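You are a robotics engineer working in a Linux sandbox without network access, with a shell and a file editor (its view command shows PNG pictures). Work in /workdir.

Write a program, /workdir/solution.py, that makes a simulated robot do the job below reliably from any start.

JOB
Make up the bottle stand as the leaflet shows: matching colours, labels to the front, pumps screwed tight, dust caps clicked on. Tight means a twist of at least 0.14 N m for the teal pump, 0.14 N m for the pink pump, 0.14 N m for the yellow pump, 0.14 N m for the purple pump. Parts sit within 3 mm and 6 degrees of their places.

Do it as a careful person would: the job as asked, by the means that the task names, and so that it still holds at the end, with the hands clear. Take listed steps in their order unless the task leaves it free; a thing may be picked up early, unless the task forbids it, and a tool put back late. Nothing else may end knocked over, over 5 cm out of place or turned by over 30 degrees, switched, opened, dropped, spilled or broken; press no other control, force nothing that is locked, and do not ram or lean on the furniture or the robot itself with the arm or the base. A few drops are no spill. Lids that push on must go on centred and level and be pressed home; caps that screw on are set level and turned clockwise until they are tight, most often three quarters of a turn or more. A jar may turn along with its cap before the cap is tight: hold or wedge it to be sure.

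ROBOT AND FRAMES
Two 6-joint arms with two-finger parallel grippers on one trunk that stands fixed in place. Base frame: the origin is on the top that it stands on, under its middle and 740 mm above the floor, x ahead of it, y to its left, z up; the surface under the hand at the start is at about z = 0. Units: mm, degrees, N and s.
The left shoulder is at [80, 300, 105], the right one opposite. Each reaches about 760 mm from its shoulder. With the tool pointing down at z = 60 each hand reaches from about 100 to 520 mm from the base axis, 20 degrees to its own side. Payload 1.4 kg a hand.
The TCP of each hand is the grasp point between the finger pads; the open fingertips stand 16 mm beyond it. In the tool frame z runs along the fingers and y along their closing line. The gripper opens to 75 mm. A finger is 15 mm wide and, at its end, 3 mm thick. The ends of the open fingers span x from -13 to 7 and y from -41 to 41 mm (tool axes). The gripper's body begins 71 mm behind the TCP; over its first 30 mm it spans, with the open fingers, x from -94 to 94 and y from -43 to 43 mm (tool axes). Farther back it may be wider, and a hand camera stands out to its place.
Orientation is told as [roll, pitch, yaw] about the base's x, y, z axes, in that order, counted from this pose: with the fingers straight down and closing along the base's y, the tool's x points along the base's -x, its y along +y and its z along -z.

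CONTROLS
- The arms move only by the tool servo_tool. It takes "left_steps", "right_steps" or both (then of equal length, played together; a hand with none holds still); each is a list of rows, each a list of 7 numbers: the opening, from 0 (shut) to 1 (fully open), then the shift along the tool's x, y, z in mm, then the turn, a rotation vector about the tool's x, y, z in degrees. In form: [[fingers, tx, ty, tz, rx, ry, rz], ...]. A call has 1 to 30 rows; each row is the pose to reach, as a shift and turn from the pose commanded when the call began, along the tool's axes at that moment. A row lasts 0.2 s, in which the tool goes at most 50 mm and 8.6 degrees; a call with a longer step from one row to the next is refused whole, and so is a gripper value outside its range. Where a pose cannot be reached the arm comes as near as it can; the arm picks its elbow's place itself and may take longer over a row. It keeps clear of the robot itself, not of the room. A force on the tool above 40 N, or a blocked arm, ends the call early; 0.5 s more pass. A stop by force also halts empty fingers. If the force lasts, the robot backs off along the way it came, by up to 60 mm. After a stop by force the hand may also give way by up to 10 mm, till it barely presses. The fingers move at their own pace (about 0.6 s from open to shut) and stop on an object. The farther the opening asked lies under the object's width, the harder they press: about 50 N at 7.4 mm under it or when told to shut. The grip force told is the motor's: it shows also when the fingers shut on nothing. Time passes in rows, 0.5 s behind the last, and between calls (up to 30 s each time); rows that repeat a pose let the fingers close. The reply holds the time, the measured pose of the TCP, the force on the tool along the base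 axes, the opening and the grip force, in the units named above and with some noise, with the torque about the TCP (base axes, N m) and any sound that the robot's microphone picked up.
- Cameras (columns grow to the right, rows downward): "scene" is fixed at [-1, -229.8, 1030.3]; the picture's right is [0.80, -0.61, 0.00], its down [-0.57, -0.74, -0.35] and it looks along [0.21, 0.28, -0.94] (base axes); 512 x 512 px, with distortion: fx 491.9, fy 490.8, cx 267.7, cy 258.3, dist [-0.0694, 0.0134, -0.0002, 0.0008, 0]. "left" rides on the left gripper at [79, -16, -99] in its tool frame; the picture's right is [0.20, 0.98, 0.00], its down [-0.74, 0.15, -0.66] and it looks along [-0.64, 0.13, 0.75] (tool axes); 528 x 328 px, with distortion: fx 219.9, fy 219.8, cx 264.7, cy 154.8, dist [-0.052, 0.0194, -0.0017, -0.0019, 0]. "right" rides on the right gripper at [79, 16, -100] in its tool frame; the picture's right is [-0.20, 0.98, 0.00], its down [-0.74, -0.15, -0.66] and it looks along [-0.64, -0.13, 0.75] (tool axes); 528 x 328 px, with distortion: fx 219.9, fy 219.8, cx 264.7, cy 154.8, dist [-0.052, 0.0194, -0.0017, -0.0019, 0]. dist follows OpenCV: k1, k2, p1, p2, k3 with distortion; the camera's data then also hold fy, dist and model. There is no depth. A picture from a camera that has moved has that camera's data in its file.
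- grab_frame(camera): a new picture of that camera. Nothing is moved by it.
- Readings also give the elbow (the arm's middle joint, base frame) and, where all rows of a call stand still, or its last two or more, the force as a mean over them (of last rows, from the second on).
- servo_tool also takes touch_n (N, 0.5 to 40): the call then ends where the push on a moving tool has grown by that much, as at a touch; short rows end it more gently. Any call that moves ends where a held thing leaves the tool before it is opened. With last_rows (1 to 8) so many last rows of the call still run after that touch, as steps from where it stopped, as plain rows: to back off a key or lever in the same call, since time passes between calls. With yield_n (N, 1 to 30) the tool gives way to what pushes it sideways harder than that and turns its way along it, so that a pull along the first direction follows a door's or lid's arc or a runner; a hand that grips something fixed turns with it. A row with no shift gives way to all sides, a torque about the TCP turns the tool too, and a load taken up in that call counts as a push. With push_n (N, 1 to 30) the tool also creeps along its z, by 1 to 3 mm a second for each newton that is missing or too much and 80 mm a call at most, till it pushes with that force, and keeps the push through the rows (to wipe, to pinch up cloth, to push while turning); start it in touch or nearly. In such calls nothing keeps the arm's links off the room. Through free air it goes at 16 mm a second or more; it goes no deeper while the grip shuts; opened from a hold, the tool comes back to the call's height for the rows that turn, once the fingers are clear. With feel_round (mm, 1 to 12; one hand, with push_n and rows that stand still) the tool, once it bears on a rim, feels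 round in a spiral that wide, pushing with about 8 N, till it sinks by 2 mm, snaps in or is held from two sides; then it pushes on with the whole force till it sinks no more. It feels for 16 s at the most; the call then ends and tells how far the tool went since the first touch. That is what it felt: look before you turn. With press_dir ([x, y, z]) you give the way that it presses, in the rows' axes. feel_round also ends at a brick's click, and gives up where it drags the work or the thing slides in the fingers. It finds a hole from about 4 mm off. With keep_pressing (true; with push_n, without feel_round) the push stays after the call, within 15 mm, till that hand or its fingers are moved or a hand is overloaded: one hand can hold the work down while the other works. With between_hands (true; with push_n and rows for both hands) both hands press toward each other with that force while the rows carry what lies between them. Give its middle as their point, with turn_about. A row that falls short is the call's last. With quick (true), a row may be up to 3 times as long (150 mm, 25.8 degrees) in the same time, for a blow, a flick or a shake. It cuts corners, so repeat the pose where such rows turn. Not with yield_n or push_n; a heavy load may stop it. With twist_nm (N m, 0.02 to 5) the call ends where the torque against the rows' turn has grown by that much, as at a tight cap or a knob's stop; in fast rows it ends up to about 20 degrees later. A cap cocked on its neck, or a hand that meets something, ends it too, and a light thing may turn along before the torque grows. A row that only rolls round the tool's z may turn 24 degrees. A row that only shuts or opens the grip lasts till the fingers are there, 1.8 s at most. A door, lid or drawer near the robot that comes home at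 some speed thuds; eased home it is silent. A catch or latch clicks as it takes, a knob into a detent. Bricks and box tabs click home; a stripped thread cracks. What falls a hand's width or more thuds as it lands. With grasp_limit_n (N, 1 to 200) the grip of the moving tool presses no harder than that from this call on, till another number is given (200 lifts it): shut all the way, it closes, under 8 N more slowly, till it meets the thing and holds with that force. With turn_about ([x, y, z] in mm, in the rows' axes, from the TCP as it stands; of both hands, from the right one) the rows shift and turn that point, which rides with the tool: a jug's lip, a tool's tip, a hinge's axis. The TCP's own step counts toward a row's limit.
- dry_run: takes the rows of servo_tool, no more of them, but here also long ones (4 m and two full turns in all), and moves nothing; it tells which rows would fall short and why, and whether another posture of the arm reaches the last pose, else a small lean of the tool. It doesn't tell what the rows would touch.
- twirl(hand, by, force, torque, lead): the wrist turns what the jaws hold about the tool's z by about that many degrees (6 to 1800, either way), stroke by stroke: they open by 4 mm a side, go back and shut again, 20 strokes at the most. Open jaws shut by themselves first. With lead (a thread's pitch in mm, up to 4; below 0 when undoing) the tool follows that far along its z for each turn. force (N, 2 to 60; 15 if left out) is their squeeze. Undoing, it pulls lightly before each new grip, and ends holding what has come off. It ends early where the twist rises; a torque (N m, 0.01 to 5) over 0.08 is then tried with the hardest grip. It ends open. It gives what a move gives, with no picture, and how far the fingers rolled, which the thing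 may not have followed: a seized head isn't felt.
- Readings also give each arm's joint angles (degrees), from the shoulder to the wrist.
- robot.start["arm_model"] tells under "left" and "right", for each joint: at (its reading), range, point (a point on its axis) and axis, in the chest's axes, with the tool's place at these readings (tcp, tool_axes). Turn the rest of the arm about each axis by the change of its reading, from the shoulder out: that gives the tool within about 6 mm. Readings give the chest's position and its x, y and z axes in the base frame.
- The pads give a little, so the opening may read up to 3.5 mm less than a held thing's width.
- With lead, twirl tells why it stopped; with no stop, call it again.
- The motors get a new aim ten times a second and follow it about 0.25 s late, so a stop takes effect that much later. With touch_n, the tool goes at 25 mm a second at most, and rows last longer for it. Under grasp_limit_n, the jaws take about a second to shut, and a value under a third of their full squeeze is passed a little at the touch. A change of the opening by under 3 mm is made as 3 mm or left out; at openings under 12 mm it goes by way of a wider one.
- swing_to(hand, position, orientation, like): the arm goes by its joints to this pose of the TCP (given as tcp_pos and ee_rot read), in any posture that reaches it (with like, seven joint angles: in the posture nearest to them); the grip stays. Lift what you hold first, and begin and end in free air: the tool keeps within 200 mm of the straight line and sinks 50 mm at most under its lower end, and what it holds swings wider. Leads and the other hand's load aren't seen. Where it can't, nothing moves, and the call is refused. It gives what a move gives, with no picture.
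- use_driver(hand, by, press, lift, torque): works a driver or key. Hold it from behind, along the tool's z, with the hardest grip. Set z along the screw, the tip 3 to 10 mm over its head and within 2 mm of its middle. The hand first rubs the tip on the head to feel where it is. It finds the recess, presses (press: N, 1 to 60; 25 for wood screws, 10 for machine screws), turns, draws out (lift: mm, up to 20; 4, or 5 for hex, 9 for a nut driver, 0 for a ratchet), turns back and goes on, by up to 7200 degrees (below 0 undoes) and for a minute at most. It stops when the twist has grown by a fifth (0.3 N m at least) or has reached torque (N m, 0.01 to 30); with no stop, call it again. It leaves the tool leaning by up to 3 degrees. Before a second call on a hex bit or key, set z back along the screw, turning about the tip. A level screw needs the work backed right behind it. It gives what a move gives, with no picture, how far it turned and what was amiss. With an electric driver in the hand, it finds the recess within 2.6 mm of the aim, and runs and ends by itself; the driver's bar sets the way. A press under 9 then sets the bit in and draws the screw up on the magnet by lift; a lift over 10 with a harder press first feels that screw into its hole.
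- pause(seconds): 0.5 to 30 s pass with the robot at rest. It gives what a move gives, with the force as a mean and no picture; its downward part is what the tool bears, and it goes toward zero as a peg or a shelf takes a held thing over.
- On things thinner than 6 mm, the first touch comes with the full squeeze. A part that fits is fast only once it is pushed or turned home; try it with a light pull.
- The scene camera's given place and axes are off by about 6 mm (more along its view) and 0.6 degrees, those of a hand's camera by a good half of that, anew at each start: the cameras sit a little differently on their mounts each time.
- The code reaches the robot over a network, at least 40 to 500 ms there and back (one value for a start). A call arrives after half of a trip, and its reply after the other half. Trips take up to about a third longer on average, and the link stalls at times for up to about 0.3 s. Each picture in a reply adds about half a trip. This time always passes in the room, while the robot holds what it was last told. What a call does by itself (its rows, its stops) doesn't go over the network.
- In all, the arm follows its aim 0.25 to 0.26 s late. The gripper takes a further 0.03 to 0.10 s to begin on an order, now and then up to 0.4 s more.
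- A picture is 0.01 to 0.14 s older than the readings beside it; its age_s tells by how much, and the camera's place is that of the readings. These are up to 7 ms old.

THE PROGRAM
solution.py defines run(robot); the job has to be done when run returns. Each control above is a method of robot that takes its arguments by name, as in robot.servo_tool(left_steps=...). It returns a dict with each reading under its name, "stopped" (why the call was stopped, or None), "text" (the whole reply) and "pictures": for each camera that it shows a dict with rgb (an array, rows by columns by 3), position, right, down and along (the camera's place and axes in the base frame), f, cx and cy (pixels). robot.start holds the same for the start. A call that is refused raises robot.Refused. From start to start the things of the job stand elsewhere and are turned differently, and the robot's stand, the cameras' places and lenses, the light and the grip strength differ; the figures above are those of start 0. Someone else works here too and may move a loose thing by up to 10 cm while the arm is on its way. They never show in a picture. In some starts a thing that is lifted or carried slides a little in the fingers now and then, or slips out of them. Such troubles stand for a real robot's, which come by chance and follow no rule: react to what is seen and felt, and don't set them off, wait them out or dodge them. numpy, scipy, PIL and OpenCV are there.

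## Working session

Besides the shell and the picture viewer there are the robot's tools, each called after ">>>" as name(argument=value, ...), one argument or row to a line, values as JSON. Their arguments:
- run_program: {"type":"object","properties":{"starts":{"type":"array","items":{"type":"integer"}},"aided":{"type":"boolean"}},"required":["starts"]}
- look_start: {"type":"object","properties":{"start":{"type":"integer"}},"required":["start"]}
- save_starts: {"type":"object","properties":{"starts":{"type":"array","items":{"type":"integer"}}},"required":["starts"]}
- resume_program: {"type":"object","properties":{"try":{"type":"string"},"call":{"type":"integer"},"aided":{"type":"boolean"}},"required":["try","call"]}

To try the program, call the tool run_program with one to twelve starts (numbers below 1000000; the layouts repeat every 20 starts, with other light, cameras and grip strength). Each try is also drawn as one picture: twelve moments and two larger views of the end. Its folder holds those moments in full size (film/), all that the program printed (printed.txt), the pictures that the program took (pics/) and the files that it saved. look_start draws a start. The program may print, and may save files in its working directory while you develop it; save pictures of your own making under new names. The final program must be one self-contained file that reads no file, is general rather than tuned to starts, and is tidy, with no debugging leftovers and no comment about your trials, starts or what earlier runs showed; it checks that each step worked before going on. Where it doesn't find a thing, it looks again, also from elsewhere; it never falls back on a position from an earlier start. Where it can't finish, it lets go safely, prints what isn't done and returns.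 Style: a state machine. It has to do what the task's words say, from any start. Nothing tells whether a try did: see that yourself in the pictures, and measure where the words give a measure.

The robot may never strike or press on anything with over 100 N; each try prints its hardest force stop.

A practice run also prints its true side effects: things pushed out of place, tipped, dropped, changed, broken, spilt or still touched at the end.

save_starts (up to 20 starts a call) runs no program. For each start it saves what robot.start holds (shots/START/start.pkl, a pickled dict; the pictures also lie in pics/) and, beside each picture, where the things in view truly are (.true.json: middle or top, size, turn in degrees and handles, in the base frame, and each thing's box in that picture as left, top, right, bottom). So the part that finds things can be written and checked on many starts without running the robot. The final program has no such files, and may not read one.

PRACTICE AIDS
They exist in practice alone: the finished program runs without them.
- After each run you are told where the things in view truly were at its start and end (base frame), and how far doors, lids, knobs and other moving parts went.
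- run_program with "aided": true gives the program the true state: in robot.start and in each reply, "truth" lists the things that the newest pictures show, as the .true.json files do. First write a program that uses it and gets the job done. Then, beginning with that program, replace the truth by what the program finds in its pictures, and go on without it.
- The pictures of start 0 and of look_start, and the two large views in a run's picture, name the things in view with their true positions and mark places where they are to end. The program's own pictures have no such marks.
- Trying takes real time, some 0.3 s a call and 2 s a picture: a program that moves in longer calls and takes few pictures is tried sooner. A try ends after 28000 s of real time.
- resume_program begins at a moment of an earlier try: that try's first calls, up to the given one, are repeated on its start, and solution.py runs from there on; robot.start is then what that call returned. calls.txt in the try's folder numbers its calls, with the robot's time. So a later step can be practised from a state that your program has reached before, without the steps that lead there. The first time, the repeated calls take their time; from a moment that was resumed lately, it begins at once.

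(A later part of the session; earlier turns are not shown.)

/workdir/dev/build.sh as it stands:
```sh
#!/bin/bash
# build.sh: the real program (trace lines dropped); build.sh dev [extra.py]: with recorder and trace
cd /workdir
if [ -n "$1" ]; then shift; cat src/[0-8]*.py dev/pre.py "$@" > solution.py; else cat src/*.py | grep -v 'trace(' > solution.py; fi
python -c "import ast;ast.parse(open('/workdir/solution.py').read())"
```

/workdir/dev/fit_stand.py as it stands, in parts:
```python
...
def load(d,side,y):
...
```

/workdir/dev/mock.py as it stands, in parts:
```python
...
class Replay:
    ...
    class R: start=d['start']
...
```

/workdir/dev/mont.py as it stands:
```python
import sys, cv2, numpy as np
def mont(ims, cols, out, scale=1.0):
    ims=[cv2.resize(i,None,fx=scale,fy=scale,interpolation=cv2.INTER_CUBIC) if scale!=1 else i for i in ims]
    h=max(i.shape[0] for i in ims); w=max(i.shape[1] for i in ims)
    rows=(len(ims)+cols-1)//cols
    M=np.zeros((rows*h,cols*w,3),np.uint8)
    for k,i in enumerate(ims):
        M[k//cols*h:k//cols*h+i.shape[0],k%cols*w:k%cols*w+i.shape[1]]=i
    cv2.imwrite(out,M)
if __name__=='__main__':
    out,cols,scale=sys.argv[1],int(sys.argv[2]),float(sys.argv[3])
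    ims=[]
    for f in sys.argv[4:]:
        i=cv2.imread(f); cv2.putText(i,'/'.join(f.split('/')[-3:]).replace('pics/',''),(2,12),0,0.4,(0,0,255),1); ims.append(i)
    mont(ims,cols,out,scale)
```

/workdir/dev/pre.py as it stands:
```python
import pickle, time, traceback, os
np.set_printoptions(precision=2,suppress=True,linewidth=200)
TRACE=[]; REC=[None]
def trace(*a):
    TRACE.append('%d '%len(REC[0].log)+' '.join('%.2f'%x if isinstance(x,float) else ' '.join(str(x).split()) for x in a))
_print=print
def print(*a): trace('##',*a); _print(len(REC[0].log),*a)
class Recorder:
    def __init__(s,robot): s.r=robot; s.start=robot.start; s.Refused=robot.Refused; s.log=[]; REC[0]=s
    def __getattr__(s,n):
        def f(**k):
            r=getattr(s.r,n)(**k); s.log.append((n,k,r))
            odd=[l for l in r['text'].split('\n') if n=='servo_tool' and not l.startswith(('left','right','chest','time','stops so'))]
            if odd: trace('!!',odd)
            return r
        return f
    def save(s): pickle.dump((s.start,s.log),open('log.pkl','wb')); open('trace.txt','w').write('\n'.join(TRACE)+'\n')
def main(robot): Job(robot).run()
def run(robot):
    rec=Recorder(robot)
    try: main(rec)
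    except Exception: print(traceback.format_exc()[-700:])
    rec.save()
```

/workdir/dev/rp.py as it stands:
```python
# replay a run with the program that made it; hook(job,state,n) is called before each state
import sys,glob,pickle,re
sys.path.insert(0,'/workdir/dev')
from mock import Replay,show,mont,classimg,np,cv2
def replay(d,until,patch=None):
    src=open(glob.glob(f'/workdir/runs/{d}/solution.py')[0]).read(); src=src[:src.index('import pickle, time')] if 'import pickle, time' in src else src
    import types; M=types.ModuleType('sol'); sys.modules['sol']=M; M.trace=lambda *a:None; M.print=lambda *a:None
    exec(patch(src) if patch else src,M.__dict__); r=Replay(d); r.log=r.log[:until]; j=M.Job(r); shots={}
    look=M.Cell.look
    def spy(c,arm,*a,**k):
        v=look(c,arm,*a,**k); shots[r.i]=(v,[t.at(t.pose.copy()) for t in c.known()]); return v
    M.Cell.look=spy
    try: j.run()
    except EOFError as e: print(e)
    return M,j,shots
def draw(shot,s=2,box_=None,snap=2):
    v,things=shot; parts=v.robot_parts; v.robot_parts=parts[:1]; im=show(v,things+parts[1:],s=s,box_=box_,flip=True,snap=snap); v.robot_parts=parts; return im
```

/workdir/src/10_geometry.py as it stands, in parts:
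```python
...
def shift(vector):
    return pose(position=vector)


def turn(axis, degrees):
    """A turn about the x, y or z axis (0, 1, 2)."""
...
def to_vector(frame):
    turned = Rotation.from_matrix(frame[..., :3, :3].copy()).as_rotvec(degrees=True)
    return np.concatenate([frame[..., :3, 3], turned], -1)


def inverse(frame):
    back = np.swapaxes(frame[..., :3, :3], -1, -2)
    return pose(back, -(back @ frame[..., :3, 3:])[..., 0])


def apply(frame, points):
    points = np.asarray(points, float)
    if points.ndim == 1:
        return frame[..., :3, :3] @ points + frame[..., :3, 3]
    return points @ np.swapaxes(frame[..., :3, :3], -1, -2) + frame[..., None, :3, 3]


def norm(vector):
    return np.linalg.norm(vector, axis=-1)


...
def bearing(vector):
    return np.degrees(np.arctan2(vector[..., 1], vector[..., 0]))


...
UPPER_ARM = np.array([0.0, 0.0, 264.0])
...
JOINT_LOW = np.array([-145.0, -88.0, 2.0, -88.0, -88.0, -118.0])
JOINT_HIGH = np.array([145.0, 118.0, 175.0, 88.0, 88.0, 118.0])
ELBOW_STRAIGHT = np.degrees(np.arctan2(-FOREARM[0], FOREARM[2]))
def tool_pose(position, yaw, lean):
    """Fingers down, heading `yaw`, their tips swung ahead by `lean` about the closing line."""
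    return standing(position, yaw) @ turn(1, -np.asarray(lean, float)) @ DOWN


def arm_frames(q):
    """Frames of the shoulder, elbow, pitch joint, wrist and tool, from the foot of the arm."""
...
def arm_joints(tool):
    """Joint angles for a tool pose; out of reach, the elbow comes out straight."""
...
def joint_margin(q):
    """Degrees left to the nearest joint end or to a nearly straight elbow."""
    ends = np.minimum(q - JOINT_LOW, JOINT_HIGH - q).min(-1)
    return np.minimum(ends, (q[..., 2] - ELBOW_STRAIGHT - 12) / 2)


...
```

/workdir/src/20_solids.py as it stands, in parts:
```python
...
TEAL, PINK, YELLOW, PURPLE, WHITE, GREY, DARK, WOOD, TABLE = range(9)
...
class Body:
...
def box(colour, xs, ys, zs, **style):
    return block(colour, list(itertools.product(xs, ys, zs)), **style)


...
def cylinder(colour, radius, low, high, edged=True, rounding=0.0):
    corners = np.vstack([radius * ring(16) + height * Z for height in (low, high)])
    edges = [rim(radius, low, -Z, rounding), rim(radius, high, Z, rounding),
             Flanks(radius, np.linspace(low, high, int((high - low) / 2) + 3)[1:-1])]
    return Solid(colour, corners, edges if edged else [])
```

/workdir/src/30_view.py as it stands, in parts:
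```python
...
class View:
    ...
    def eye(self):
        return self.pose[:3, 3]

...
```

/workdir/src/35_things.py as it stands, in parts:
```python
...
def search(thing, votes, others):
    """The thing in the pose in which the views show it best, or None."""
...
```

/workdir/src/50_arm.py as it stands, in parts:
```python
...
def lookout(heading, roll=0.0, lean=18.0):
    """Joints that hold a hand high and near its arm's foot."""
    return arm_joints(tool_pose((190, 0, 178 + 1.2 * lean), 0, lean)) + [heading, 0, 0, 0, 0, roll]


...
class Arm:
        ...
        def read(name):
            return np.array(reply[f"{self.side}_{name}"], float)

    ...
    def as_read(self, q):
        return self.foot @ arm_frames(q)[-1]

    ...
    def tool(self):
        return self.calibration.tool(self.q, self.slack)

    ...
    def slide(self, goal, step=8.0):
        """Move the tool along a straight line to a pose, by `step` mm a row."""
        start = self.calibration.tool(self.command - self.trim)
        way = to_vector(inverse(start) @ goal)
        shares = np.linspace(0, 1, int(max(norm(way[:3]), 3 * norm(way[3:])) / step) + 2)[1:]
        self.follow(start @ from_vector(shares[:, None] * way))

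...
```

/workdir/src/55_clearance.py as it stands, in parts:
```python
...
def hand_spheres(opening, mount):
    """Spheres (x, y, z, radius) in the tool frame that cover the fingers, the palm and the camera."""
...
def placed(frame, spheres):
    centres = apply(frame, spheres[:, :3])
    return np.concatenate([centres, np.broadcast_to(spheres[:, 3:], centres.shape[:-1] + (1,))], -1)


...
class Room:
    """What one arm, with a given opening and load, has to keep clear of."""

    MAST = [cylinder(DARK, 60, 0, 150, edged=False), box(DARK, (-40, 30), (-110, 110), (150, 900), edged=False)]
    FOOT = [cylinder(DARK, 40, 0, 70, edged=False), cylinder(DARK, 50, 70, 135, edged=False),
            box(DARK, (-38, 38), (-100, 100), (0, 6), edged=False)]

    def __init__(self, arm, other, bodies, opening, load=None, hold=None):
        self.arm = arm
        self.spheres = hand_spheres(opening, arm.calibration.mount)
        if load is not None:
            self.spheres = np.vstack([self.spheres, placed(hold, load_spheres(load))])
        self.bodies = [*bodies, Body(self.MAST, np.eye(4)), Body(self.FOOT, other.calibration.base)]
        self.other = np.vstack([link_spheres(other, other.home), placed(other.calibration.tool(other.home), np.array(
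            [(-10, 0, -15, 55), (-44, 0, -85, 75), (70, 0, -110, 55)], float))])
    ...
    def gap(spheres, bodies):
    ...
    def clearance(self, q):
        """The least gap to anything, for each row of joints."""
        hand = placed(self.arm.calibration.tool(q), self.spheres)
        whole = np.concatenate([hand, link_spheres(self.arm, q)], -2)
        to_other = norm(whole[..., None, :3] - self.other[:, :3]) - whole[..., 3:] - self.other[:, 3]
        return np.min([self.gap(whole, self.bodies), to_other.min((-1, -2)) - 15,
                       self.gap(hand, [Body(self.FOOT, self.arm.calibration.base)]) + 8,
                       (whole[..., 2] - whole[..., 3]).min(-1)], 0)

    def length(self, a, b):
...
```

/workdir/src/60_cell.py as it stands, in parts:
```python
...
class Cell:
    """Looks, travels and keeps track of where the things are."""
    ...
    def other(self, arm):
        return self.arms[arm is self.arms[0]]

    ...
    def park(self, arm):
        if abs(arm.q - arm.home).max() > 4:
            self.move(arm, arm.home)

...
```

```bash
cd /workdir && cat > dev/e12.py <<'EOF'

def main(robot):
    c=Cell(robot); rng=np.random.default_rng(1); out=[]
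    for a in c.arms: a.slide(shift(45*Z)@a.tool@turn(1,-10),20)
    for a in c.arms: c.park(a)
    for a in c.arms[::-1]:
        n=0
        while n<330:
            if n<180:
                b=rng.uniform(-70,70); r=rng.uniform(60,230); p=a.foot[:3,3]+[r*np.cos(np.radians(b)),r*np.sin(np.radians(b)),rng.choice([27,56,97,130])]
            elif n<255:
                p=np.array([rng.uniform(40,220),rng.uniform(-170,170),rng.choice([27,56,97,150])]); b=bearing(p-a.foot[:3,3])
            else:
                p=np.array([rng.uniform(100,380),-a.foot[1,3]*rng.uniform(.3,1.2),rng.choice([27,56,97,150])]); b=bearing(p-a.foot[:3,3])
            q=arm_joints(inverse(a.foot)@tool_pose(p,b+rng.uniform(-120,120),rng.uniform(-45,45)))
            if joint_margin(q)<2: continue
            n+=1
            Q=np.linspace(a.command,q,31)[1:]
            st=to_vector(inverse(a.as_read(a.command))@a.as_read(Q))
            try: r=robot.r.dry_run(**{a.side+'_steps':[[.6,*s] for s in st.tolist()]})['text']
            except robot.Refused as e: r='REF '+str(e)
            out.append((a.side,Q,r))
    pickle.dump(out,open('dry.pkl','wb'))
EOF
dev/build.sh dev dev/e12.py
```

```text
(no output)
```

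>>> run_program(
  starts=[25],
  aided=true,
)

```text
start 25: the program ran to its end; ended at 67 s after 664 calls; force stops 0; side effects: none; picture: runs/019_start25/film.png
truly, at the start (base frame, mm): teal refill bottle middle [473.0, 283.0, 43.0], turned -60.0 degrees; pink refill bottle middle [215.0, 223.0, 43.0], turned -140.0 degrees; yellow refill bottle middle [302.0, 238.0, 43.0], turned -105.0 degrees; purple refill bottle middle [443.0, 112.0, 43.0], turned -121.0 degrees; teal pump middle [301.0, -210.0, 69.0], turned -91.0 degrees; dust cap middle [238.0, -324.0, 17.0], turned -35.0 degrees; pink pump middle [192.0, -208.0, 69.0], turned -91.0 degrees; yellow pump middle [356.0, -211.0, 69.0], turned -91.0 degrees; dust cap middle [385.0, -342.0, 17.0], turned -112.0 degrees; purple pump middle [247.0, -209.0, 69.0], turned -91.0 degrees; dust cap middle [301.0, -401.0, 17.0], turned -100.0 degrees; pump holder middle [274.0, -210.0, 38.0], turned -1.0 degrees; bottle stand middle [312.0, 0.0, 17.0], turned -90.0 degrees; bottle stand leaflet middle [594.0, 6.0, 133.0], turned -91.0 degrees
truly, at the end (base frame, mm): teal refill bottle middle [473.0, 283.0, 43.0], turned -60.0 degrees; pink refill bottle middle [215.0, 223.0, 43.0], turned -140.0 degrees; yellow refill bottle middle [302.0, 238.0, 43.0], turned -105.0 degrees; purple refill bottle middle [443.0, 112.0, 43.0], turned -121.0 degrees; teal pump middle [301.0, -210.0, 69.0], turned -91.0 degrees; dust cap middle [238.0, -324.0, 17.0], turned -35.0 degrees; pink pump middle [192.0, -208.0, 69.0], turned -91.0 degrees; dust cap middle [189.0, -421.0, 17.0], turned -88.0 degrees; yellow pump middle [356.0, -211.0, 69.0], turned -91.0 degrees; dust cap middle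 [385.0, -342.0, 17.0], turned -112.0 degrees; purple pump middle [247.0, -209.0, 69.0], turned -91.0 degrees; dust cap middle [301.0, -401.0, 17.0], turned -100.0 degrees; pump holder middle [274.0, -210.0, 38.0], turned -1.0 degrees; bottle stand middle [312.0, 0.0, 17.0], turned -90.0 degrees
```

```bash
cd /workdir/dev && cat lib.py | head -20; cat > t20.py <<'EOF'
from mock import *
import re,collections
D=pickle.load(open('../runs/019_start25/dry.pkl','rb'))
C=collections.Counter()
for i,(s,Q,r) in enumerate(D):
    k=i%330; C[(0 if k<180 else 1 if k<255 else 2, re.sub(r'[-\d.]+(, [-\d.]+)*','#',r).replace('left','S').replace('right','S')[:260])]+=1
for k,v in sorted(C.items()): print(v,k)
EOF
python t20.py
```

```text
import glob,pickle,sys,time,json
for _f in sorted(glob.glob('/workdir/src/[0-8]*.py')): exec(compile(open(_f).read(),_f,'exec'))
def trace(*a): pass
sys.path.insert(0,'/workdir/dev')
from mont import mont
np.set_printoptions(precision=2,suppress=True,linewidth=200)
def show(view,bodies,others=(),s=2,box_=None,snap=2,flip=False):
    im=cv2.resize((view.image[...,::-1]*255).clip(0,255).astype(np.uint8),None,fx=s,fy=s,interpolation=cv2.INTER_CUBIC); allp=[]
    for b in bodies:
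        o=Outline(view,b,[x for x in list(bodies)+list(others) if x is not b]); P=o.pixels.copy(); allp.append(P)
        if snap:
            o.snap(snap)
            for u in o.pixels[o.found]: cv2.circle(im,tuple(((u+.5)*s-.5).round().astype(int).tolist()),1,(0,255,0),-1)
        for u in P: cv2.circle(im,tuple(((u+.5)*s-.5).round().astype(int).tolist()),1,(0,0,255),-1)
    if box_ is not None:
        if np.ndim(box_)==0:
            P=np.vstack(allp); c=(P.mean(0) if len(P) else view.size/2); c=np.clip(c,box_,view.size-box_); box_=[c[0]-box_,c[1]-box_,c[0]+box_,c[1]+box_]
        x0,y0,x1,y1=(int(v*s) for v in box_); im=im[y0:y1,x0:x1]
    return im[::-1,::-1].copy() if flip else im
PAL={TEAL:(128,128,0),PINK:(160,120,255),YELLOW:(0,220,255),PURPLE:(200,50,130),WHITE:(255,255,255),GREY:(0,200,0),DARK:(50,50,50),WOOD:(30,80,150),TABLE:(200,120,60)}
6 (0, 'S hand would fall short: row # (row #: joint # at its end (# is at the shoulder); short by # mm and # degrees; another posture of the arm reaches the last pose)')
1 (0, 'S hand would fall short: row # (row #: joint # at its end (# is at the shoulder); short by # mm and # degrees; no clear posture reaches the last pose from here; it does with the tool turned by [#] degrees about the base axes)')
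1 (0, "S hand would fall short: row # (row #: the arm would meet the robot's body; short by # mm and # degrees; another posture of the arm reaches the last pose)")
56 (0, "S hand would fall short: row # (row #: the arm would meet the robot's body; short by # mm and # degrees; no clear posture reaches the last pose from here)")
56 (0, "S hand would fall short: row # (row #: the arm would meet the robot's body; short by # mm and # degrees; no clear posture reaches the last pose from here; it does with the tool turned by [#] degrees about the base axes)")
240 (0, 'every row is in reach')
21 (1, 'S hand would fall short: row # (row #: joint # at its end (# is at the shoulder); short by # mm and # degrees; another posture of the arm reaches the last pose)')
2 (1, 'S hand would fall short: row # (row #: joint # at its end (# is at the shoulder); short by # mm and # degrees; no clear posture reaches the last pose from here)')
4 (1, 'S hand would fall short: row # (row #: joint # at its end (# is at the shoulder); short by # mm and # degrees; no clear posture reaches the last pose from here; it does with the tool turned by [#] degrees about the base axes)')
2 (1, "S hand would fall short: row # (row #: the arm would meet the robot's body; short by # mm and # degrees; another posture of the arm reaches the last pose)")
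6 (1, "S hand would fall short: row # (row #: the arm would meet the robot's body; short by # mm and # degrees; no clear posture reaches the last pose from here)")
8 (1, "S hand would fall short: row # (row #: the arm would meet the robot's body; short by # mm and # degrees; no clear posture reaches the last pose from here; it does with the tool turned by [#] degrees about the base axes)")
107 (1, 'every row is in reach')
15 (2, 'S hand would fall short: row # (row #: joint # at its end (# is at the shoulder); short by # mm and # degrees; another posture of the arm reaches the last pose)')
1 (2, 'S hand would fall short: row # (row #: joint # at its end (# is at the shoulder); short by # mm and # degrees; no clear posture reaches the last pose from here)')
2 (2, 'S hand would fall short: row # (row #: joint # at its end (# is at the shoulder); short by # mm and # degrees; no clear posture reaches the last pose from here; it does with the tool turned by [#] degrees about the base axes)')
3 (2, 'S hand would fall short: row # (row #: the arm would meet the other arm; short by # mm and # degrees; no clear posture reaches the last pose from here)')
1 (2, 'S hand would fall short: row # (row #: the arm would meet the other arm; short by # mm and # degrees; no clear posture reaches the last pose from here; it does with the tool turned by [#] degrees about the base axes)')
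1 (2, "S hand would fall short: row # (row #: the arm would meet the robot's body; short by # mm and # degrees; no clear posture reaches the last pose from here)")
2 (2, "S hand would fall short: row # (row #: the arm would meet the robot's body; short by # mm and # degrees; no clear posture reaches the last pose from here; it does with the tool turned by [#] degrees about the base axes)")
125 (2, 'every row is in reach')
```

```bash
cd /workdir/dev && cat > t20.py <<'EOF'
from mock import *
import re,collections
D=pickle.load(open('../runs/019_start25/dry.pkl','rb'))
r_=Replay('019_start25'); c=Cell(r_); A={a.side:a for a in c.arms}
n=0
for i,(s,Q,r) in enumerate(D):
    m=re.search(r'\(row (\d+): joint (\d)',r)
    if m and n<14: n+=1; print(s,m.group(2),Q[int(m.group(1))-1].round(),Q[-1].round(), r[r.index('row'):][:40], re.search('short by[^;]*',r).group(0))
n=0
for i,(s,Q,r) in enumerate(D):
    m=re.search(r'\(row (\d+): the arm would meet the robot',r)
    if m and i%330<180 and n<45:
        n+=1; k=int(re.search(r'row (\d+)',r).group(1))-1; q=Q[k]; T=arm_frames(q)[-1]; cam=apply(T,A[s].calibration.mount[:3,3])
        print(s[0],k,m.group(1),q.round(),'tcp r%.0f z%.0f'%(norm(T[:2,3]),T[2,3]),'cam r%.0f z%.0f'%(norm(cam[:2]),cam[2]), re.search('short by[^;]*',r).group(0)[9:])
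EOF
python t20.py
```

```text
right 6 [ 59. -15. 123.  73.  14.  92.] [ 59. -15. 123.  73.  14.  92.] row 30 (row 30: joint 6 at its end (1 is short by 6.0 mm and 151.0 degrees
right 6 [ 81. -18. 142.  57. -12.  71.] [ 93. -18. 146.  55. -13.  79.] row 27, 28, 29, 30 (row 27: joint 6 at i short by 6.0 mm and 148.0 degrees
right 6 [ 92. -12. 127.  73. -18.  62.] [ 97. -12. 127.  73. -19.  64.] row 29, 30 (row 29: joint 6 at its end ( short by 6.0 mm and 152.0 degrees
right 6 [ 74. -18. 128.  72.  -8.  81.] [ 74. -18. 128.  72.  -8.  81.] row 30 (row 30: joint 6 at its end (1 is short by 6.0 mm and 143.0 degrees
right 6 [ 84. -22. 140.  62. -21.  70.] [101. -22. 146.  60. -24.  81.] row 26, 27, 28, 29, 30 (row 26: joint 6  short by 6.0 mm and 137.0 degrees
right 4 [ 73.  20.  74.  80. -14.  83.] [ 99.  30.  66.  80. -17. 104.] row 24, 25, 26, 27, 28, 29, 30 (row 24:  short by 24.0 mm and 269.0 degrees
right 4 [ 58.  43.  65.  85.  38. 101.] [ 68.  50.  60.  85.  42. 112.] row 27, 28, 29, 30 (row 27: joint 4, 6 a short by 13.0 mm and 155.0 degrees
right 6 [ 85. -14. 123.  72.  -6.  69.] [ 89. -13. 124.  71.  -6.  72.] row 29, 30 (row 29: joint 6 at its end ( short by 7.0 mm and 158.0 degrees
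right 4 [71. 21. 80. 77. 15. 83.] [83. 26. 77. 77. 16. 93.] row 27, 28, 29, 30 (row 27: joint 4, 6 a short by 13.0 mm and 159.0 degrees
right 4 [68. 28. 75. 77. 13. 88.] [68. 28. 75. 77. 13. 88.] row 30 (row 30: joint 4, 6 at its end (1 short by 13.0 mm and 154.0 degrees
right 4 [70. 16. 88. 77. 28. 84.] [85. 22. 85. 76. 32. 97.] row 26, 27, 28, 29, 30 (row 26: joint 4, short by 13.0 mm and 165.0 degrees
right 6 [ 78.   8.  93.  82. -12.  73.] [ 82.   9.  93.  82. -12.  75.] row 29, 30 (row 29: joint 6 at its end ( short by 11.0 mm and 155.0 degrees
right 6 [ 83.  -1. 107.  74. -27.  71.] [106.   3. 107.  73. -32.  85.] row 25, 26, 27, 28, 29, 30 (row 25: join short by 10.0 mm and 148.0 degrees
right 6 [ 89.  -5. 124.  64. -30.  69.] [107.  -3. 127.  62. -35.  80.] row 26, 27, 28, 29, 30 (row 26: joint 6  short by 8.0 mm and 142.0 degrees
r 26 27 [-55. -27. 144.  62.   1. -33.] tcp r117 z43 cam r98 z142 3.0 mm and 1.0 degrees
r 29 30 [-29.   6. 131.  78.  -1.   1.] tcp r87 z56 cam r80 z182 4.0 mm and 1.0 degrees
r 23 24 [ -2. -23. 134.  74.  -2.  13.] tcp r106 z80 cam r37 z186 8.0 mm and 2.0 degrees
r 22 23 [  7. -22. 141.  68.  13. -37.] tcp r120 z58 cam r118 z174 5.0 mm and 1.0 degrees
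r 28 29 [-19. -41. 138.  55.  13.  24.] tcp r173 z101 cam r63 z148 7.0 mm and 2.0 degrees
r 25 26 [-70. -15. 134.  73.   6. -19.] tcp r111 z70 cam r86 z184 8.0 mm and 4.0 degrees
r 29 30 [-28. -26. 146.  66. -18.  72.] tcp r144 z56 cam r151 z175 3.0 mm and 2.0 degrees
r 24 25 [-38. -53. 149.  65. -14. -31.] tcp r107 z61 cam r62 z120 6.0 mm and 1.0 degrees
r 27 28 [-54.   1. 130.  76.  -3.   6.] tcp r102 z61 cam r76 z185 5.0 mm and 1.0 degrees
r 22 23 [-29. -21. 138.  74.  17. -35.] tcp r118 z78 cam r117 z198 5.0 mm and 1.0 degrees
r 17 18 [-31. -48. 140.  57.  -9. -11.] tcp r157 z105 cam r53 z148 5.0 mm and 1.0 degrees
r 26 27 [-62. -24. 142.  62.   1. -12.] tcp r111 z42 cam r58 z144 10.0 mm and 2.0 degrees
r 24 25 [ 12. -40. 132.  82.  -2. -32.] tcp r88 z116 cam r77 z206 7.0 mm and 1.0 degrees
r 17 18 [-71. -12. 134.  72.  11. -14.] tcp r117 z65 cam r87 z183 7.0 mm and 3.0 degrees
r 23 24 [-61. -49. 134.  72.  10.  20.] tcp r117 z122 cam r16 z180 6.0 mm and 1.0 degrees
r 20 21 [-37. -23. 134.  65.  -0.   3.] tcp r141 z75 cam r57 z169 5.0 mm and 1.0 degrees
r 27 28 [ 35. -16. 138.  73. -10.  29.] tcp r103 z63 cam r71 z180 3.0 mm and 2.0 degrees
r 25 26 [ 52. -19. 134.  71.   0.  -3.] tcp r112 z72 cam r52 z179 3.0 mm and 1.0 degrees
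r 28 29 [ 14. -41. 135.  73.  -1.  -5.] tcp r105 z101 cam r27 z181 7.0 mm and 2.0 degrees
r 29 30 [ 76. -40. 149.  65. -40. -81.] tcp r139 z56 cam r130 z82 6.0 mm and 2.0 degrees
r 26 27 [-19. -28. 131.  81.   3. -28.] tcp r97 z106 cam r84 z212 4.0 mm and 1.0 degrees
r 21 22 [-15. -33. 142.  43.   8.  13.] tcp r203 z73 cam r86 z123 3.0 mm and 1.0 degrees
r 19 20 [-13. -46. 134.  82. -17. -52.] tcp r88 z111 cam r92 z179 3.0 mm and 1.0 degrees
r 28 29 [-62. -20. 130.  81.  -1.   4.] tcp r92 z99 cam r35 z212 6.0 mm and 2.0 degrees
r 18 19 [ 19. -46. 134.  71.   6.  12.] tcp r121 z118 cam r11 z182 10.0 mm and 4.0 degrees
r 17 18 [ -6. -39. 134.  80. -13. -61.] tcp r103 z101 cam r120 z178 6.0 mm and 2.0 degrees
r 28 29 [-52. -41. 145.  63. -14. -43.] tcp r125 z61 cam r98 z130 5.0 mm and 2.0 degrees
r 25 26 [-11. -50. 138.  61.  -5.  -8.] tcp r146 z113 cam r42 z158 6.0 mm and 1.0 degrees
r 26 27 [-50. -28. 143.  55.  -2. -12.] tcp r142 z44 cam r67 z129 5.0 mm and 1.0 degrees
r 20 21 [-92. -15. 135.  77.  12. -18.] tcp r97 z77 cam r83 z198 6.0 mm and 5.0 degrees
r 20 21 [  2. -45. 143.  55.  -9. -15.] tcp r155 z85 cam r61 z135 10.0 mm and 1.0 degrees
r 15 16 [-11. -46. 135.  66.   9.  13.] tcp r139 z120 cam r24 z173 10.0 mm and 3.0 degrees
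r 25 26 [-69. -59. 131.  79.   8.  12.] tcp r86 z145 cam r32 z192 4.0 mm and 1.0 degrees
r 16 17 [-46. -44. 135.  68.  11.  22.] tcp r133 z112 cam r30 z172 7.0 mm and 1.0 degrees
r 19 20 [ 17. -36. 137.  75.  16.  65.] tcp r115 z86 cam r102 z160 4.0 mm and 2.0 degrees
r 24 25 [  7. -46. 145.  51. -12. -17.] tcp r166 z82 cam r71 z126 7.0 mm and 1.0 degrees
r 26 27 [-35. -41. 133.  80.  16.  63.] tcp r105 z108 cam r92 z181 4.0 mm and 2.0 degrees
r 26 27 [ 57. -45. 150.  60. -20. -50.] tcp r122 z46 cam r99 z103 3.0 mm and 1.0 degrees
r 25 26 [ 51. -25. 131.  82.  -8.  32.] tcp r102 z107 cam r67 z219 3.0 mm and 3.0 degrees
r 24 25 [  8. -54. 135.  78.  16.  32.] tcp r93 z119 cam r32 z174 6.0 mm and 3.0 degrees
r 16 17 [  3. -42. 134.  70.  12.  27.] tcp r129 z111 cam r38 z176 3.0 mm and 1.0 degrees
r 25 26 [-14. -49. 143.  67.  -6. -17.] tcp r106 z79 cam r46 z147 5.0 mm and 0.0 degrees
r 24 25 [-47.  -5. 134.  69.  -4.   8.] tcp r112 z45 cam r67 z164 10.0 mm and 2.0 degrees
r 28 29 [ 27. -44. 129.  85.   9.  38.] tcp r85 z133 cam r52 z211 3.0 mm and 2.0 degrees
r 26 27 [  9. -45. 143.  70. -17. -54.] tcp r109 z72 cam r104 z138 7.0 mm and 1.0 degrees
```

```bash
cd /workdir/dev && cat > t20.py <<'EOF'
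from mock import *
import re,collections
D=pickle.load(open('../runs/019_start25/dry.pkl','rb'))
r_=Replay('019_start25'); c=Cell(r_); A={a.side:a for a in c.arms}
def gaps(s,q):
    a=A[s]; F=arm_frames(q); H=placed(F[-1],hand_spheres(45,a.calibration.mount))
    L=apply(inverse(F[0]),H[...,:3]); L[...,2]-=L[...,2].clip(0,264); up=norm(L)-H[...,3]
    L=H[...,:3].copy(); L[...,2]-=L[...,2].clip(0,105); col=norm(L)-H[...,3]
    return up,col
bad=[];ok=[]
for i,(s,Q,r) in enumerate(D):
    if 'joint' in r or i%330>=180: continue
    m=re.search(r'row (\d+)',r)
    k=int(m.group(1))-1 if m else 30
    if m: u,cc=gaps(s,Q[k]); bad.append((u.min(),cc.min(),u.argmin(),cc.argmin()))
    u,cc=gaps(s,Q[k-1]); ok.append((u.min(),cc.min(),u.argmin(),cc.argmin()))
bad=np.array(bad); ok=np.array(ok)
print(len(hand_spheres(45,A['left'].calibration.mount)))
print('bad',bad[np.argsort(-bad[:,:2].min(1))][:25].round().tolist()); print(np.percentile(bad[:,:2].min(1),[0,10,50,90,100]))
print('ok',ok[np.argsort(ok[:,:2].min(1))][:25].round().tolist())
for i,(s,Q,r) in enumerate(D):
    if 'meet' in r and i%330>=180:
        k=int(re.search(r'row (\d+)',r).group(1))-1; a=A[s]; R=Room(a,c.other(a),[],45); print(i%330>=255,'other' in r.split(';')[0],s[0],R.clearance(Q[k]).round(),a.as_read(Q[k])[:3,3].round(),end=' | ')
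print(); print([ (i%330>=255,round(float(x))) for i,(s,Q,r) in enumerate(D) if 'every' in r and i%330>=180 for x in [Room(A[s],c.other(A[s]),[],45).clearance(Q[-1])] if x<-2])
EOF
python t20.py
```

```text
74
bad [[82.0, 105.0, 67.0, 67.0], [78.0, 97.0, 68.0, 66.0], [75.0, 94.0, 5.0, 5.0], [74.0, 84.0, 62.0, 46.0], [71.0, 80.0, 68.0, 67.0], [67.0, 84.0, 62.0, 62.0], [66.0, 83.0, 6.0, 66.0], [65.0, 84.0, 5.0, 5.0], [64.0, 81.0, 66.0, 67.0], [63.0, 82.0, 6.0, 66.0], [62.0, 82.0, 8.0, 8.0], [60.0, 77.0, 66.0, 67.0], [60.0, 79.0, 8.0, 8.0], [60.0, 77.0, 42.0, 42.0], [60.0, 78.0, 66.0, 66.0], [60.0, 79.0, 66.0, 66.0], [59.0, 77.0, 66.0, 66.0], [59.0, 78.0, 40.0, 48.0], [58.0, 76.0, 62.0, 62.0], [57.0, 76.0, 38.0, 46.0], [57.0, 75.0, 46.0, 46.0], [57.0, 75.0, 62.0, 62.0], [56.0, 76.0, 26.0, 14.0], [56.0, 72.0, 62.0, 62.0], [56.0, 74.0, 62.0, 62.0]]
[ 8.79 18.36 41.63 60.4  82.26]
ok [[14.0, 62.0, 67.0, 67.0], [17.0, 73.0, 69.0, 69.0], [17.0, 71.0, 69.0, 69.0], [18.0, 61.0, 67.0, 67.0], [19.0, 63.0, 67.0, 67.0], [19.0, 80.0, 69.0, 69.0], [19.0, 68.0, 69.0, 69.0], [19.0, 62.0, 69.0, 69.0], [19.0, 84.0, 67.0, 67.0], [20.0, 52.0, 67.0, 67.0], [20.0, 59.0, 69.0, 69.0], [21.0, 89.0, 67.0, 11.0], [21.0, 68.0, 69.0, 69.0], [22.0, 63.0, 69.0, 69.0], [22.0, 82.0, 67.0, 11.0], [22.0, 42.0, 69.0, 69.0], [22.0, 70.0, 67.0, 67.0], [23.0, 77.0, 67.0, 67.0], [23.0, 66.0, 69.0, 69.0], [24.0, 39.0, 67.0, 67.0], [24.0, 44.0, 67.0, 67.0], [24.0, 61.0, 69.0, 67.0], [24.0, 55.0, 69.0, 69.0], [24.0, 66.0, 67.0, 67.0], [25.0, 79.0, 69.0, 69.0]]
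False False r -26.0 [ 104. -157.   32.] | False False r -27.0 [71. -2. 97.] | False False r -21.0 [  93. -146.   43.] | False False r -60.0 [ 158. -120.   27.] | False False r 10.0 [ 172. -150.   27.] | False False r 1.0 [ 141. -148.   97.] | False False r -48.0 [ 72. -83.  33.] | False False r -25.0 [157.  -8.  49.] | False False r -24.0 [ 77. -44.  39.] | True False r 4.0 [222. 216.  39.] | True True r -24.0 [123. 257. 150.] | False False l -17.0 [63. 31. 62.] | False False l -35.0 [ 86. -33.  56.] | False False l -30.0 [71. 37. 32.] | False False l -54.0 [ 104. -105.   97.] | False False l 21.0 [101. 126.  39.] | False False l -44.0 [57. 84. 61.] | False False l -34.0 [100.  19.  27.] | True True l 4.0 [ 162. -286.   38.] | True False l -10.0 [ 110. -161.   56.] | True True l -59.0 [ 122. -236.   97.] | True True l -0.0 [ 162. -248.   66.] | True False l -37.0 [ 104. -224.   56.] | 
[(False, -13), (False, -13), (False, -33), (False, -12), (False, -26), (False, -4), (False, -42), (False, -51), (False, -23), (False, -26), (False, -39), (False, -43), (False, -4), (False, -36), (False, -7), (True, -3), (True, -27), (True, -4), (False, -28), (False, -51), (False, -8), (False, -33), (False, -18), (False, -5), (False, -5), (False, -37), (False, -13), (False, -17), (False, -29), (False, -50), (False, -43), (False, -29), (False, -18), (False, -20), (False, -28), (False, -13), (True, -10), (True, -14), (True, -8), (True, -15), (True, -16), (True, -17), (True, -15)]
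```

```bash
cd /workdir/dev && cat > t21.py <<'EOF'
from mock import *
import re,collections
D=pickle.load(open('../runs/019_start25/dry.pkl','rb'))
bad=[];ok=[]
for i,(s,Q,r) in enumerate(D):
    if 'joint' in r or i%330>=180: continue
    if s=='left': Q=Q*[-1,1,1,1,-1,-1]
    m=re.search(r'row (\d+)',r)
    k=int(m.group(1))-1 if m else 30
    if m: bad.append(Q[k])
    ok.append(Q[k-2 if m else 29])
def rel(Q): F=arm_frames(np.array(Q)); return inverse(F[0])@F[-1]
B,O=rel(bad),rel(ok)
P=np.mgrid[-100:121:20,-40:41:20,-180:21:20].reshape(3,-1).T.astype(float); U=np.mgrid[-40:41:20,-40:41:40,-40:200:20].reshape(3,-1).T.astype(float)
db=norm(apply(B,P)[:,:,None]-U).astype('f4'); do=np.min([norm(apply(o,P)[:,None]-U) for o in O],0)
left=np.ones(len(B),bool)
for _ in range(6):
    cov=(db[left]<do).sum(0); i,j=np.unravel_index(cov.argmax(),cov.shape); print(P[i],U[j],do[i,j].round(),cov.max(),left.sum()); left&=~(db[:,i,j]<do[i,j])
    if not left.any(): break
EOF
python t21.py
```

```text
[  80.   20. -120.] [ 0.  0. 60.] 65.0 27 113
[  0. -40.   0.] [-20.   0. -20.] 70.0 20 86
[ 0. 40.  0.] [-20.   0. -20.] 74.0 11 66
[  80.   20. -100.] [0. 0. 0.] 65.0 11 55
[  0. -20. -40.] [-40.  40. -20.] 110.0 9 44
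[ -60.    0. -180.] [-40.   0.  60.] 200.0 6 35
```

```bash
cd /workdir && grep -v '!!' runs/018_start25/trace.txt | awk '$1>=185 && $1<=300' | cut -c1-170
```

```text
185 catch 22 0.42 9.53 [ 1.7 -3. 0.4]
186 down -0.72 [ 1.8 -2.3 2.6]
190 stand [-0.26 0.29 -0.2 0.08 0.08 0.08] 199 215
190 seat purple bottle 0.88 [ 0.03 0.04 -1.34 -0.05 0.18 1.28]
190 plan teal pump right 28.00 2.26 True
193 stand [ 0.04 0.41 0.3 -0.13 -0.08 0.1 ] 15 16
193 confirm teal pump 0.87 [ 0.61 0.24 0.12 -0. 0. -2.24] [0. 0. 0. 0.]
199 load [-0.3 -0.27 -0.53 0.18 1.8 -0.19] 72 85 25.60
199 stand [ 0.49 0.63 0.63 0.07 -0.07 0.02] 7 7
202 load [-0.03 -0.09 0.05 0.04 0.13 -0.04] 71 83 25.60
202 stand [-0.85 -0.07 -0.4 -0.03 0.09 0.02] 3 3
202 aim [-1.53 -0.86 -0. 0. -0. -1.23] 68 78
208 catch 70 0.42 59.24 [1. 2. 0.9]
210 load [ 0.07 -0.02 -0.05 0.02 0.12 -0.02] 71 82 25.60
210 stand [-0.95 -1.52 -0.07 0.46 0.36 -0.51] 35 36
210 aim [-0.12 -1.81 -0. 0. -0. -1.58] 47 101
212 catch 8 0.40 3.14 [0.1 0.9 0.9]
213 down 1.25 [1.5 3. 1.3]
219 stand [ 0.9 0.4 -0.63 -0.21 -0.22 0.16] 312 327
219 seat teal pump 0.86 [ 1.98 2.05 6.2 -0.88 0.96 0.8 ]
226 stroke [0.03 0.07 0.08 0.06]
232 stroke [0. 0.03 0.02 0.09]
238 stroke [-0.03 0.01 0.09 0.07]
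244 stroke [-0.01 0.07 0.04 0.07]
250 stroke [-0.02 0.05 0.03 0.06]
256 stroke [-0.01 0.08 0.05 0.03]
262 stroke [0.02 0.03 0.05 0.05]
268 stroke [-0.05 0.09 0.03 0.06]
274 stroke [-0.01 0.07 0.07 0.04]
280 stroke [-0.03 0.07 0.07 0.06]
286 stroke [0.02 0.07 0.04 0.02]
291 ## screw: the left arm was stopped (stopped in row 9 (left hand): the held thing left the tool; the commanded pose is now the measured one)
293 plan teal pump left 15.00 1.21 True
295 stand [ 0.93 -0.13 -0.11 -0.25 -0.32 0.04] 244 247
295 confirm teal pump 0.89 [-4.02 5.28 -0.08 0. -0. 6.41] [0. 0. 0. 0.]
```

```bash
cd /workdir/dev && cat > t22.py <<'EOF'
from rp import *
M,j,shots=replay('018_start25',220)
ims=[]
for k in (202,210):
    v=shots[k][0]; raw=cv2.resize((v.image[...,::-1]*255).clip(0,255).astype(np.uint8),None,fx=3,fy=3,interpolation=cv2.INTER_CUBIC)
    b=[170,60,370,300]; ims+=[raw[b[1]*3:b[3]*3,b[0]*3:b[2]*3][::-1,::-1],draw(shots[k],3,b)]
cv2.imwrite('../tmp/a.png',cv2.resize(np.hstack(ims),None,fx=.75,fy=.75,interpolation=cv2.INTER_AREA))
EOF
time python t22.py
```

```text
end of log
real	0m33.212s
user	0m33.491s
sys	0m0.652s
```

View /workdir/tmp/a.png

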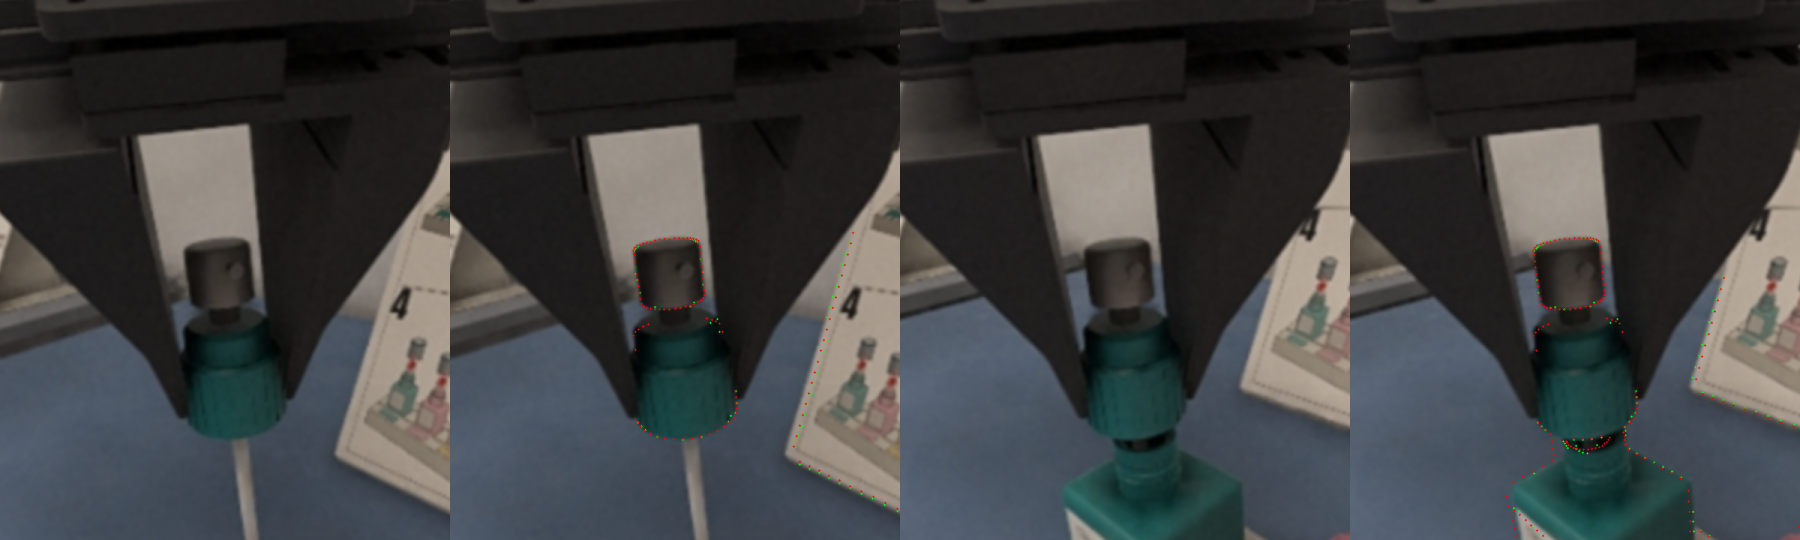

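```bash
cd /workdir/dev && cat > t20.py <<'EOF'
from mock import *
import re,collections
D=pickle.load(open('../runs/019_start25/dry.pkl','rb'))
r_=Replay('019_start25'); c=Cell(r_); A={a.side:a for a in c.arms}
def gaps(s,q):
    a=A[s]; F=arm_frames(q); H=placed(F[-1],hand_spheres(45,a.calibration.mount))
    L=apply(inverse(F[0]),H[...,:3]); L[...,2]-=L[...,2].clip(0,264); up=norm(L)-H[...,3]
    L=H[...,:3].copy(); L[...,2]-=L[...,2].clip(0,105); col=norm(L)-H[...,3]
    return up.min(),col.min(),col.argmin()
bad=[];ok=[]
for i,(s,Q,r) in enumerate(D):
    if 'joint' in r or i%330>=180: continue
    m=re.search(r'row (\d+)',r); k=int(m.group(1))-1 if m else 30
    for lst,kk in ((bad,k),(ok,k-1))[0 if m else 1:]:
        T=arm_frames(Q[kk])[-1]; lst.append((*gaps(s,Q[kk]),*Q[kk],norm(T[:2,3]),T[2,3],s=='left'))
bad=np.array(bad); ok=np.array(ok)
b=bad[bad[:,0]>36]
print(b[np.argsort(-b[:,1])][:14].round().astype(int))
o=ok[np.argsort(ok[:,9])]; print(o[o[:,10]<60][:8].round().astype(int))
for d in ('018_start20','018_start25'):
    st,log=pickle.load(open(f'../runs/{d}/log.pkl','rb')); print({(t['name'],*t['centre'],t['yaw']) for n,k,r in log for t in r.get('truth',[]) if t['name'] in('bottle stand','pump holder')})
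print([t for t in st['truth'] if 'stand' in t['name'] or 'holder' in t['name']][:2])
EOF
python t20.py
```

```text
[[ 82 105  67 -91  -3 139  61  19 -42 146  31   1]
 [ 78  97  66 -90 -14 141  63  20 -43 144  50   1]
 [ 75  94   5 -68 -22 144  66  26 110 143  27   1]
 [ 55  92  14 -70 -15 134  73   6 -19 111  70   0]
 [ 50  92  67 -71 -12 134  72  11 -14 117  65   0]
 [ 65  84   5 -28 -26 146  66 -18  72 144  56   0]
 [ 74  84  46  65  10 139  66 -22  26 113  29   1]
 [ 67  84  62  82 -10 142  69 -23  46 130  56   1]
 [ 66  83  66  31 -16 146  60  12 -49 125  27   1]
 [ 63  82  66 -23 -27 146  62   3 -60 129  38   0]
 [ 62  82   8  10 -31 147  63   6  83 131  33   1]
 [ 64  81  67 -55 -27 144  62   1 -33 117  43   0]
 [ 71  80  67  62 -28 152  26 -21 -32 224  27   1]
 [ 60  79  66   7 -22 141  68  13 -37 120  58   0]]
[[ 31  52  67  30 -11 143  64   4 -14  88  27   0]
 [ 22  82  11 -29   5 130  78  -1   1  93  58   0]
 [ 47  74  14  42  13 133  70   9 -12  98  27   0]
 [ 26  62  69 -41  -6 137  68  -4   9  99  38   1]
 [ 45  78  11  12  15 127  80  -8   9 101  56   1]
 [ 38  54  69  45 -31 143  66   0  19 105  55   1]
 [ 59  79  62 -31 -14 138  72 -10  30 106  59   1]
 [ 21  68  69 -11   1 133  69  -1   2 107  37   1]]
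{('bottle stand', 312.0, 50.0, 17.0, -90.0), ('pump holder', 306.0, -226.0, 38.0, 0.0), ('bottle stand', 313.0, 50.0, 17.0, -90.0)}
{('bottle stand', 313.0, 0.0, 17.0, -90.0), ('bottle stand', 312.0, 0.0, 17.0, -90.0), ('pump holder', 274.0, -210.0, 38.0, -1.0)}
[{'name': 'pump holder', 'centre': [274.0, -210.0, 38.0], 'size': [242.0, 90.0, 76.0], 'yaw': -1.0, 'tilt': 0, 'foot_top_z': [0.0, 76.0]}, {'name': 'bottle stand', 'centre': [312.0, 0.0, 17.0], 'size': [280.0, 105.0, 34.0], 'yaw': -90.0, 'tilt': 0, 'foot_top_z': [0.0, 34.0]}]
```

```bash
cd /workdir && python - <<'EOF'
import re
p='src/55_clearance.py'; s=open(p).read()
s=s.replace("""    FOOT = [cylinder(DARK, 40, 0, 70, edged=False), cylinder(DARK, 50, 70, 135, edged=False),
            box(DARK, (-38, 38), (-100, 100), (0, 6), edged=False)]
""","""    FOOT = [cylinder(DARK, 50, 0, 135, edged=False), box(DARK, (-38, 38), (-100, 100), (0, 60), edged=False)]
    UPPER = [cylinder(DARK, 36, 0, UPPER_ARM[2], edged=False)]
""")
s=s.replace("""        return np.min([self.gap(whole, self.bodies), to_other.min((-1, -2)) - 15,
                       self.gap(hand, [Body(self.FOOT, self.arm.calibration.base)]) + 8,
                       (whole[..., 2] - whole[..., 3]).min(-1)], 0)
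""","""        shoulder, *_, tool = arm_frames(q)
        to_itself = self.gap(placed(tool, self.spheres), [Body(self.FOOT, np.eye(4)), Body(self.UPPER, shoulder)])
        return np.min([self.gap(whole, self.bodies), to_other.min((-1, -2)) - 15, to_itself,
                       (whole[..., 2] - whole[..., 3]).min(-1)], 0)
""")
open(p,'w').write(s)
EOF
sed -i 's/JOINT_HIGH = np.array(\[145.0, 118.0, 175.0/JOINT_HIGH = np.array([145.0, 118.0, 143.0/' src/10_geometry.py
cd dev; cat > t20.py <<'EOF'
from mock import *
import re,collections
D=pickle.load(open('../runs/019_start25/dry.pkl','rb'))
r_=Replay('019_start25'); c=Cell(r_); A={a.side:a for a in c.arms}; R={s:Room(a,c.other(a),[],45) for s,a in A.items()}
bad=[];ok=[]
for i,(s,Q,r) in enumerate(D):
    if 'joint' in r: continue
    m=re.search(r'row (\d+)',r); k=int(m.group(1))-1 if m else 30
    for lst,kk in ((bad,k),(ok,k-1))[0 if m else 1:]:
        T=arm_frames(Q[kk])[-1]; lst.append((R[s].clearance(Q[kk]) if joint_margin(Q[kk])>0 else -99,*Q[kk],norm(T[:2,3]),T[2,3],s=='left',i%330))
bad=np.array(bad); ok=np.array(ok)
print(bad[np.argsort(-bad[:,0])][:22].round().astype(int)); print(len(bad))
print(R['left'].clearance(A['left'].home),A['left'].home,[R['left'].clearance(lookout(0,r,l)).round() for r,l in ((0,2),(105,5),(-105,5))])
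EOF
python t20.py
```

```text
[[  23  -29  -21  138   74   17  -35  118   78    0   39]
 [  21  -58  -11  136   65  -34 -100  178   39    1  231]
 [  20   -7  -30  141   70    3  -59  124   65    0  154]
 [  19    7  -22  141   68   13  -37  120   58    0   18]
 [  19   21  -23  137   76  -15   29  108   84    1   89]
 [  18   17  -36  137   75   16   65  115   86    0  113]
 [  18  -19  -28  131   81    3  -28   97  106    0   73]
 [  18   -2  -23  139   73   12  -40  113   71    1  126]
 [  17  -32  -17  129   85    8  -16   93  108    0  159]
 [  16  -46  -37  138   73   10   64  118   82    1  177]
 [  16   23  -41  133   79    6   45  102  110    0  151]
 [  16  -20  -37  133   85  -10  -95  111  104    0  164]
 [  15  -16  -30  140   76   29   79  115   70    1   53]
 [  15   -2  -36  131   83    5  -52  105  118    1  100]
 [  15  -35  -41  133   80   16   63  105  108    0  117]
 [  15   51  -25  131   82   -8   32  102  107    0  123]
 [  14  -23  -34  143   69    0   34  103   62    1  139]
 [  13   77  -35  137   82  -12   65  113  100    1  129]
 [  11   22  -24  140   72   11  -45  117   68    1  143]
 [  11   27  -44  129   85    9   38   85  133    0  136]
 [  11   50  -41  135   79  -11  -53  101  103    1    8]
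 [  11   12  -40  132   82   -2  -32   88  116    0   53]]
136
49.737334838387596 [ 30.   -21.67 104.17  79.51   0.     0.  ] [np.float64(42.0), np.float64(100.0), np.float64(100.0)]
```

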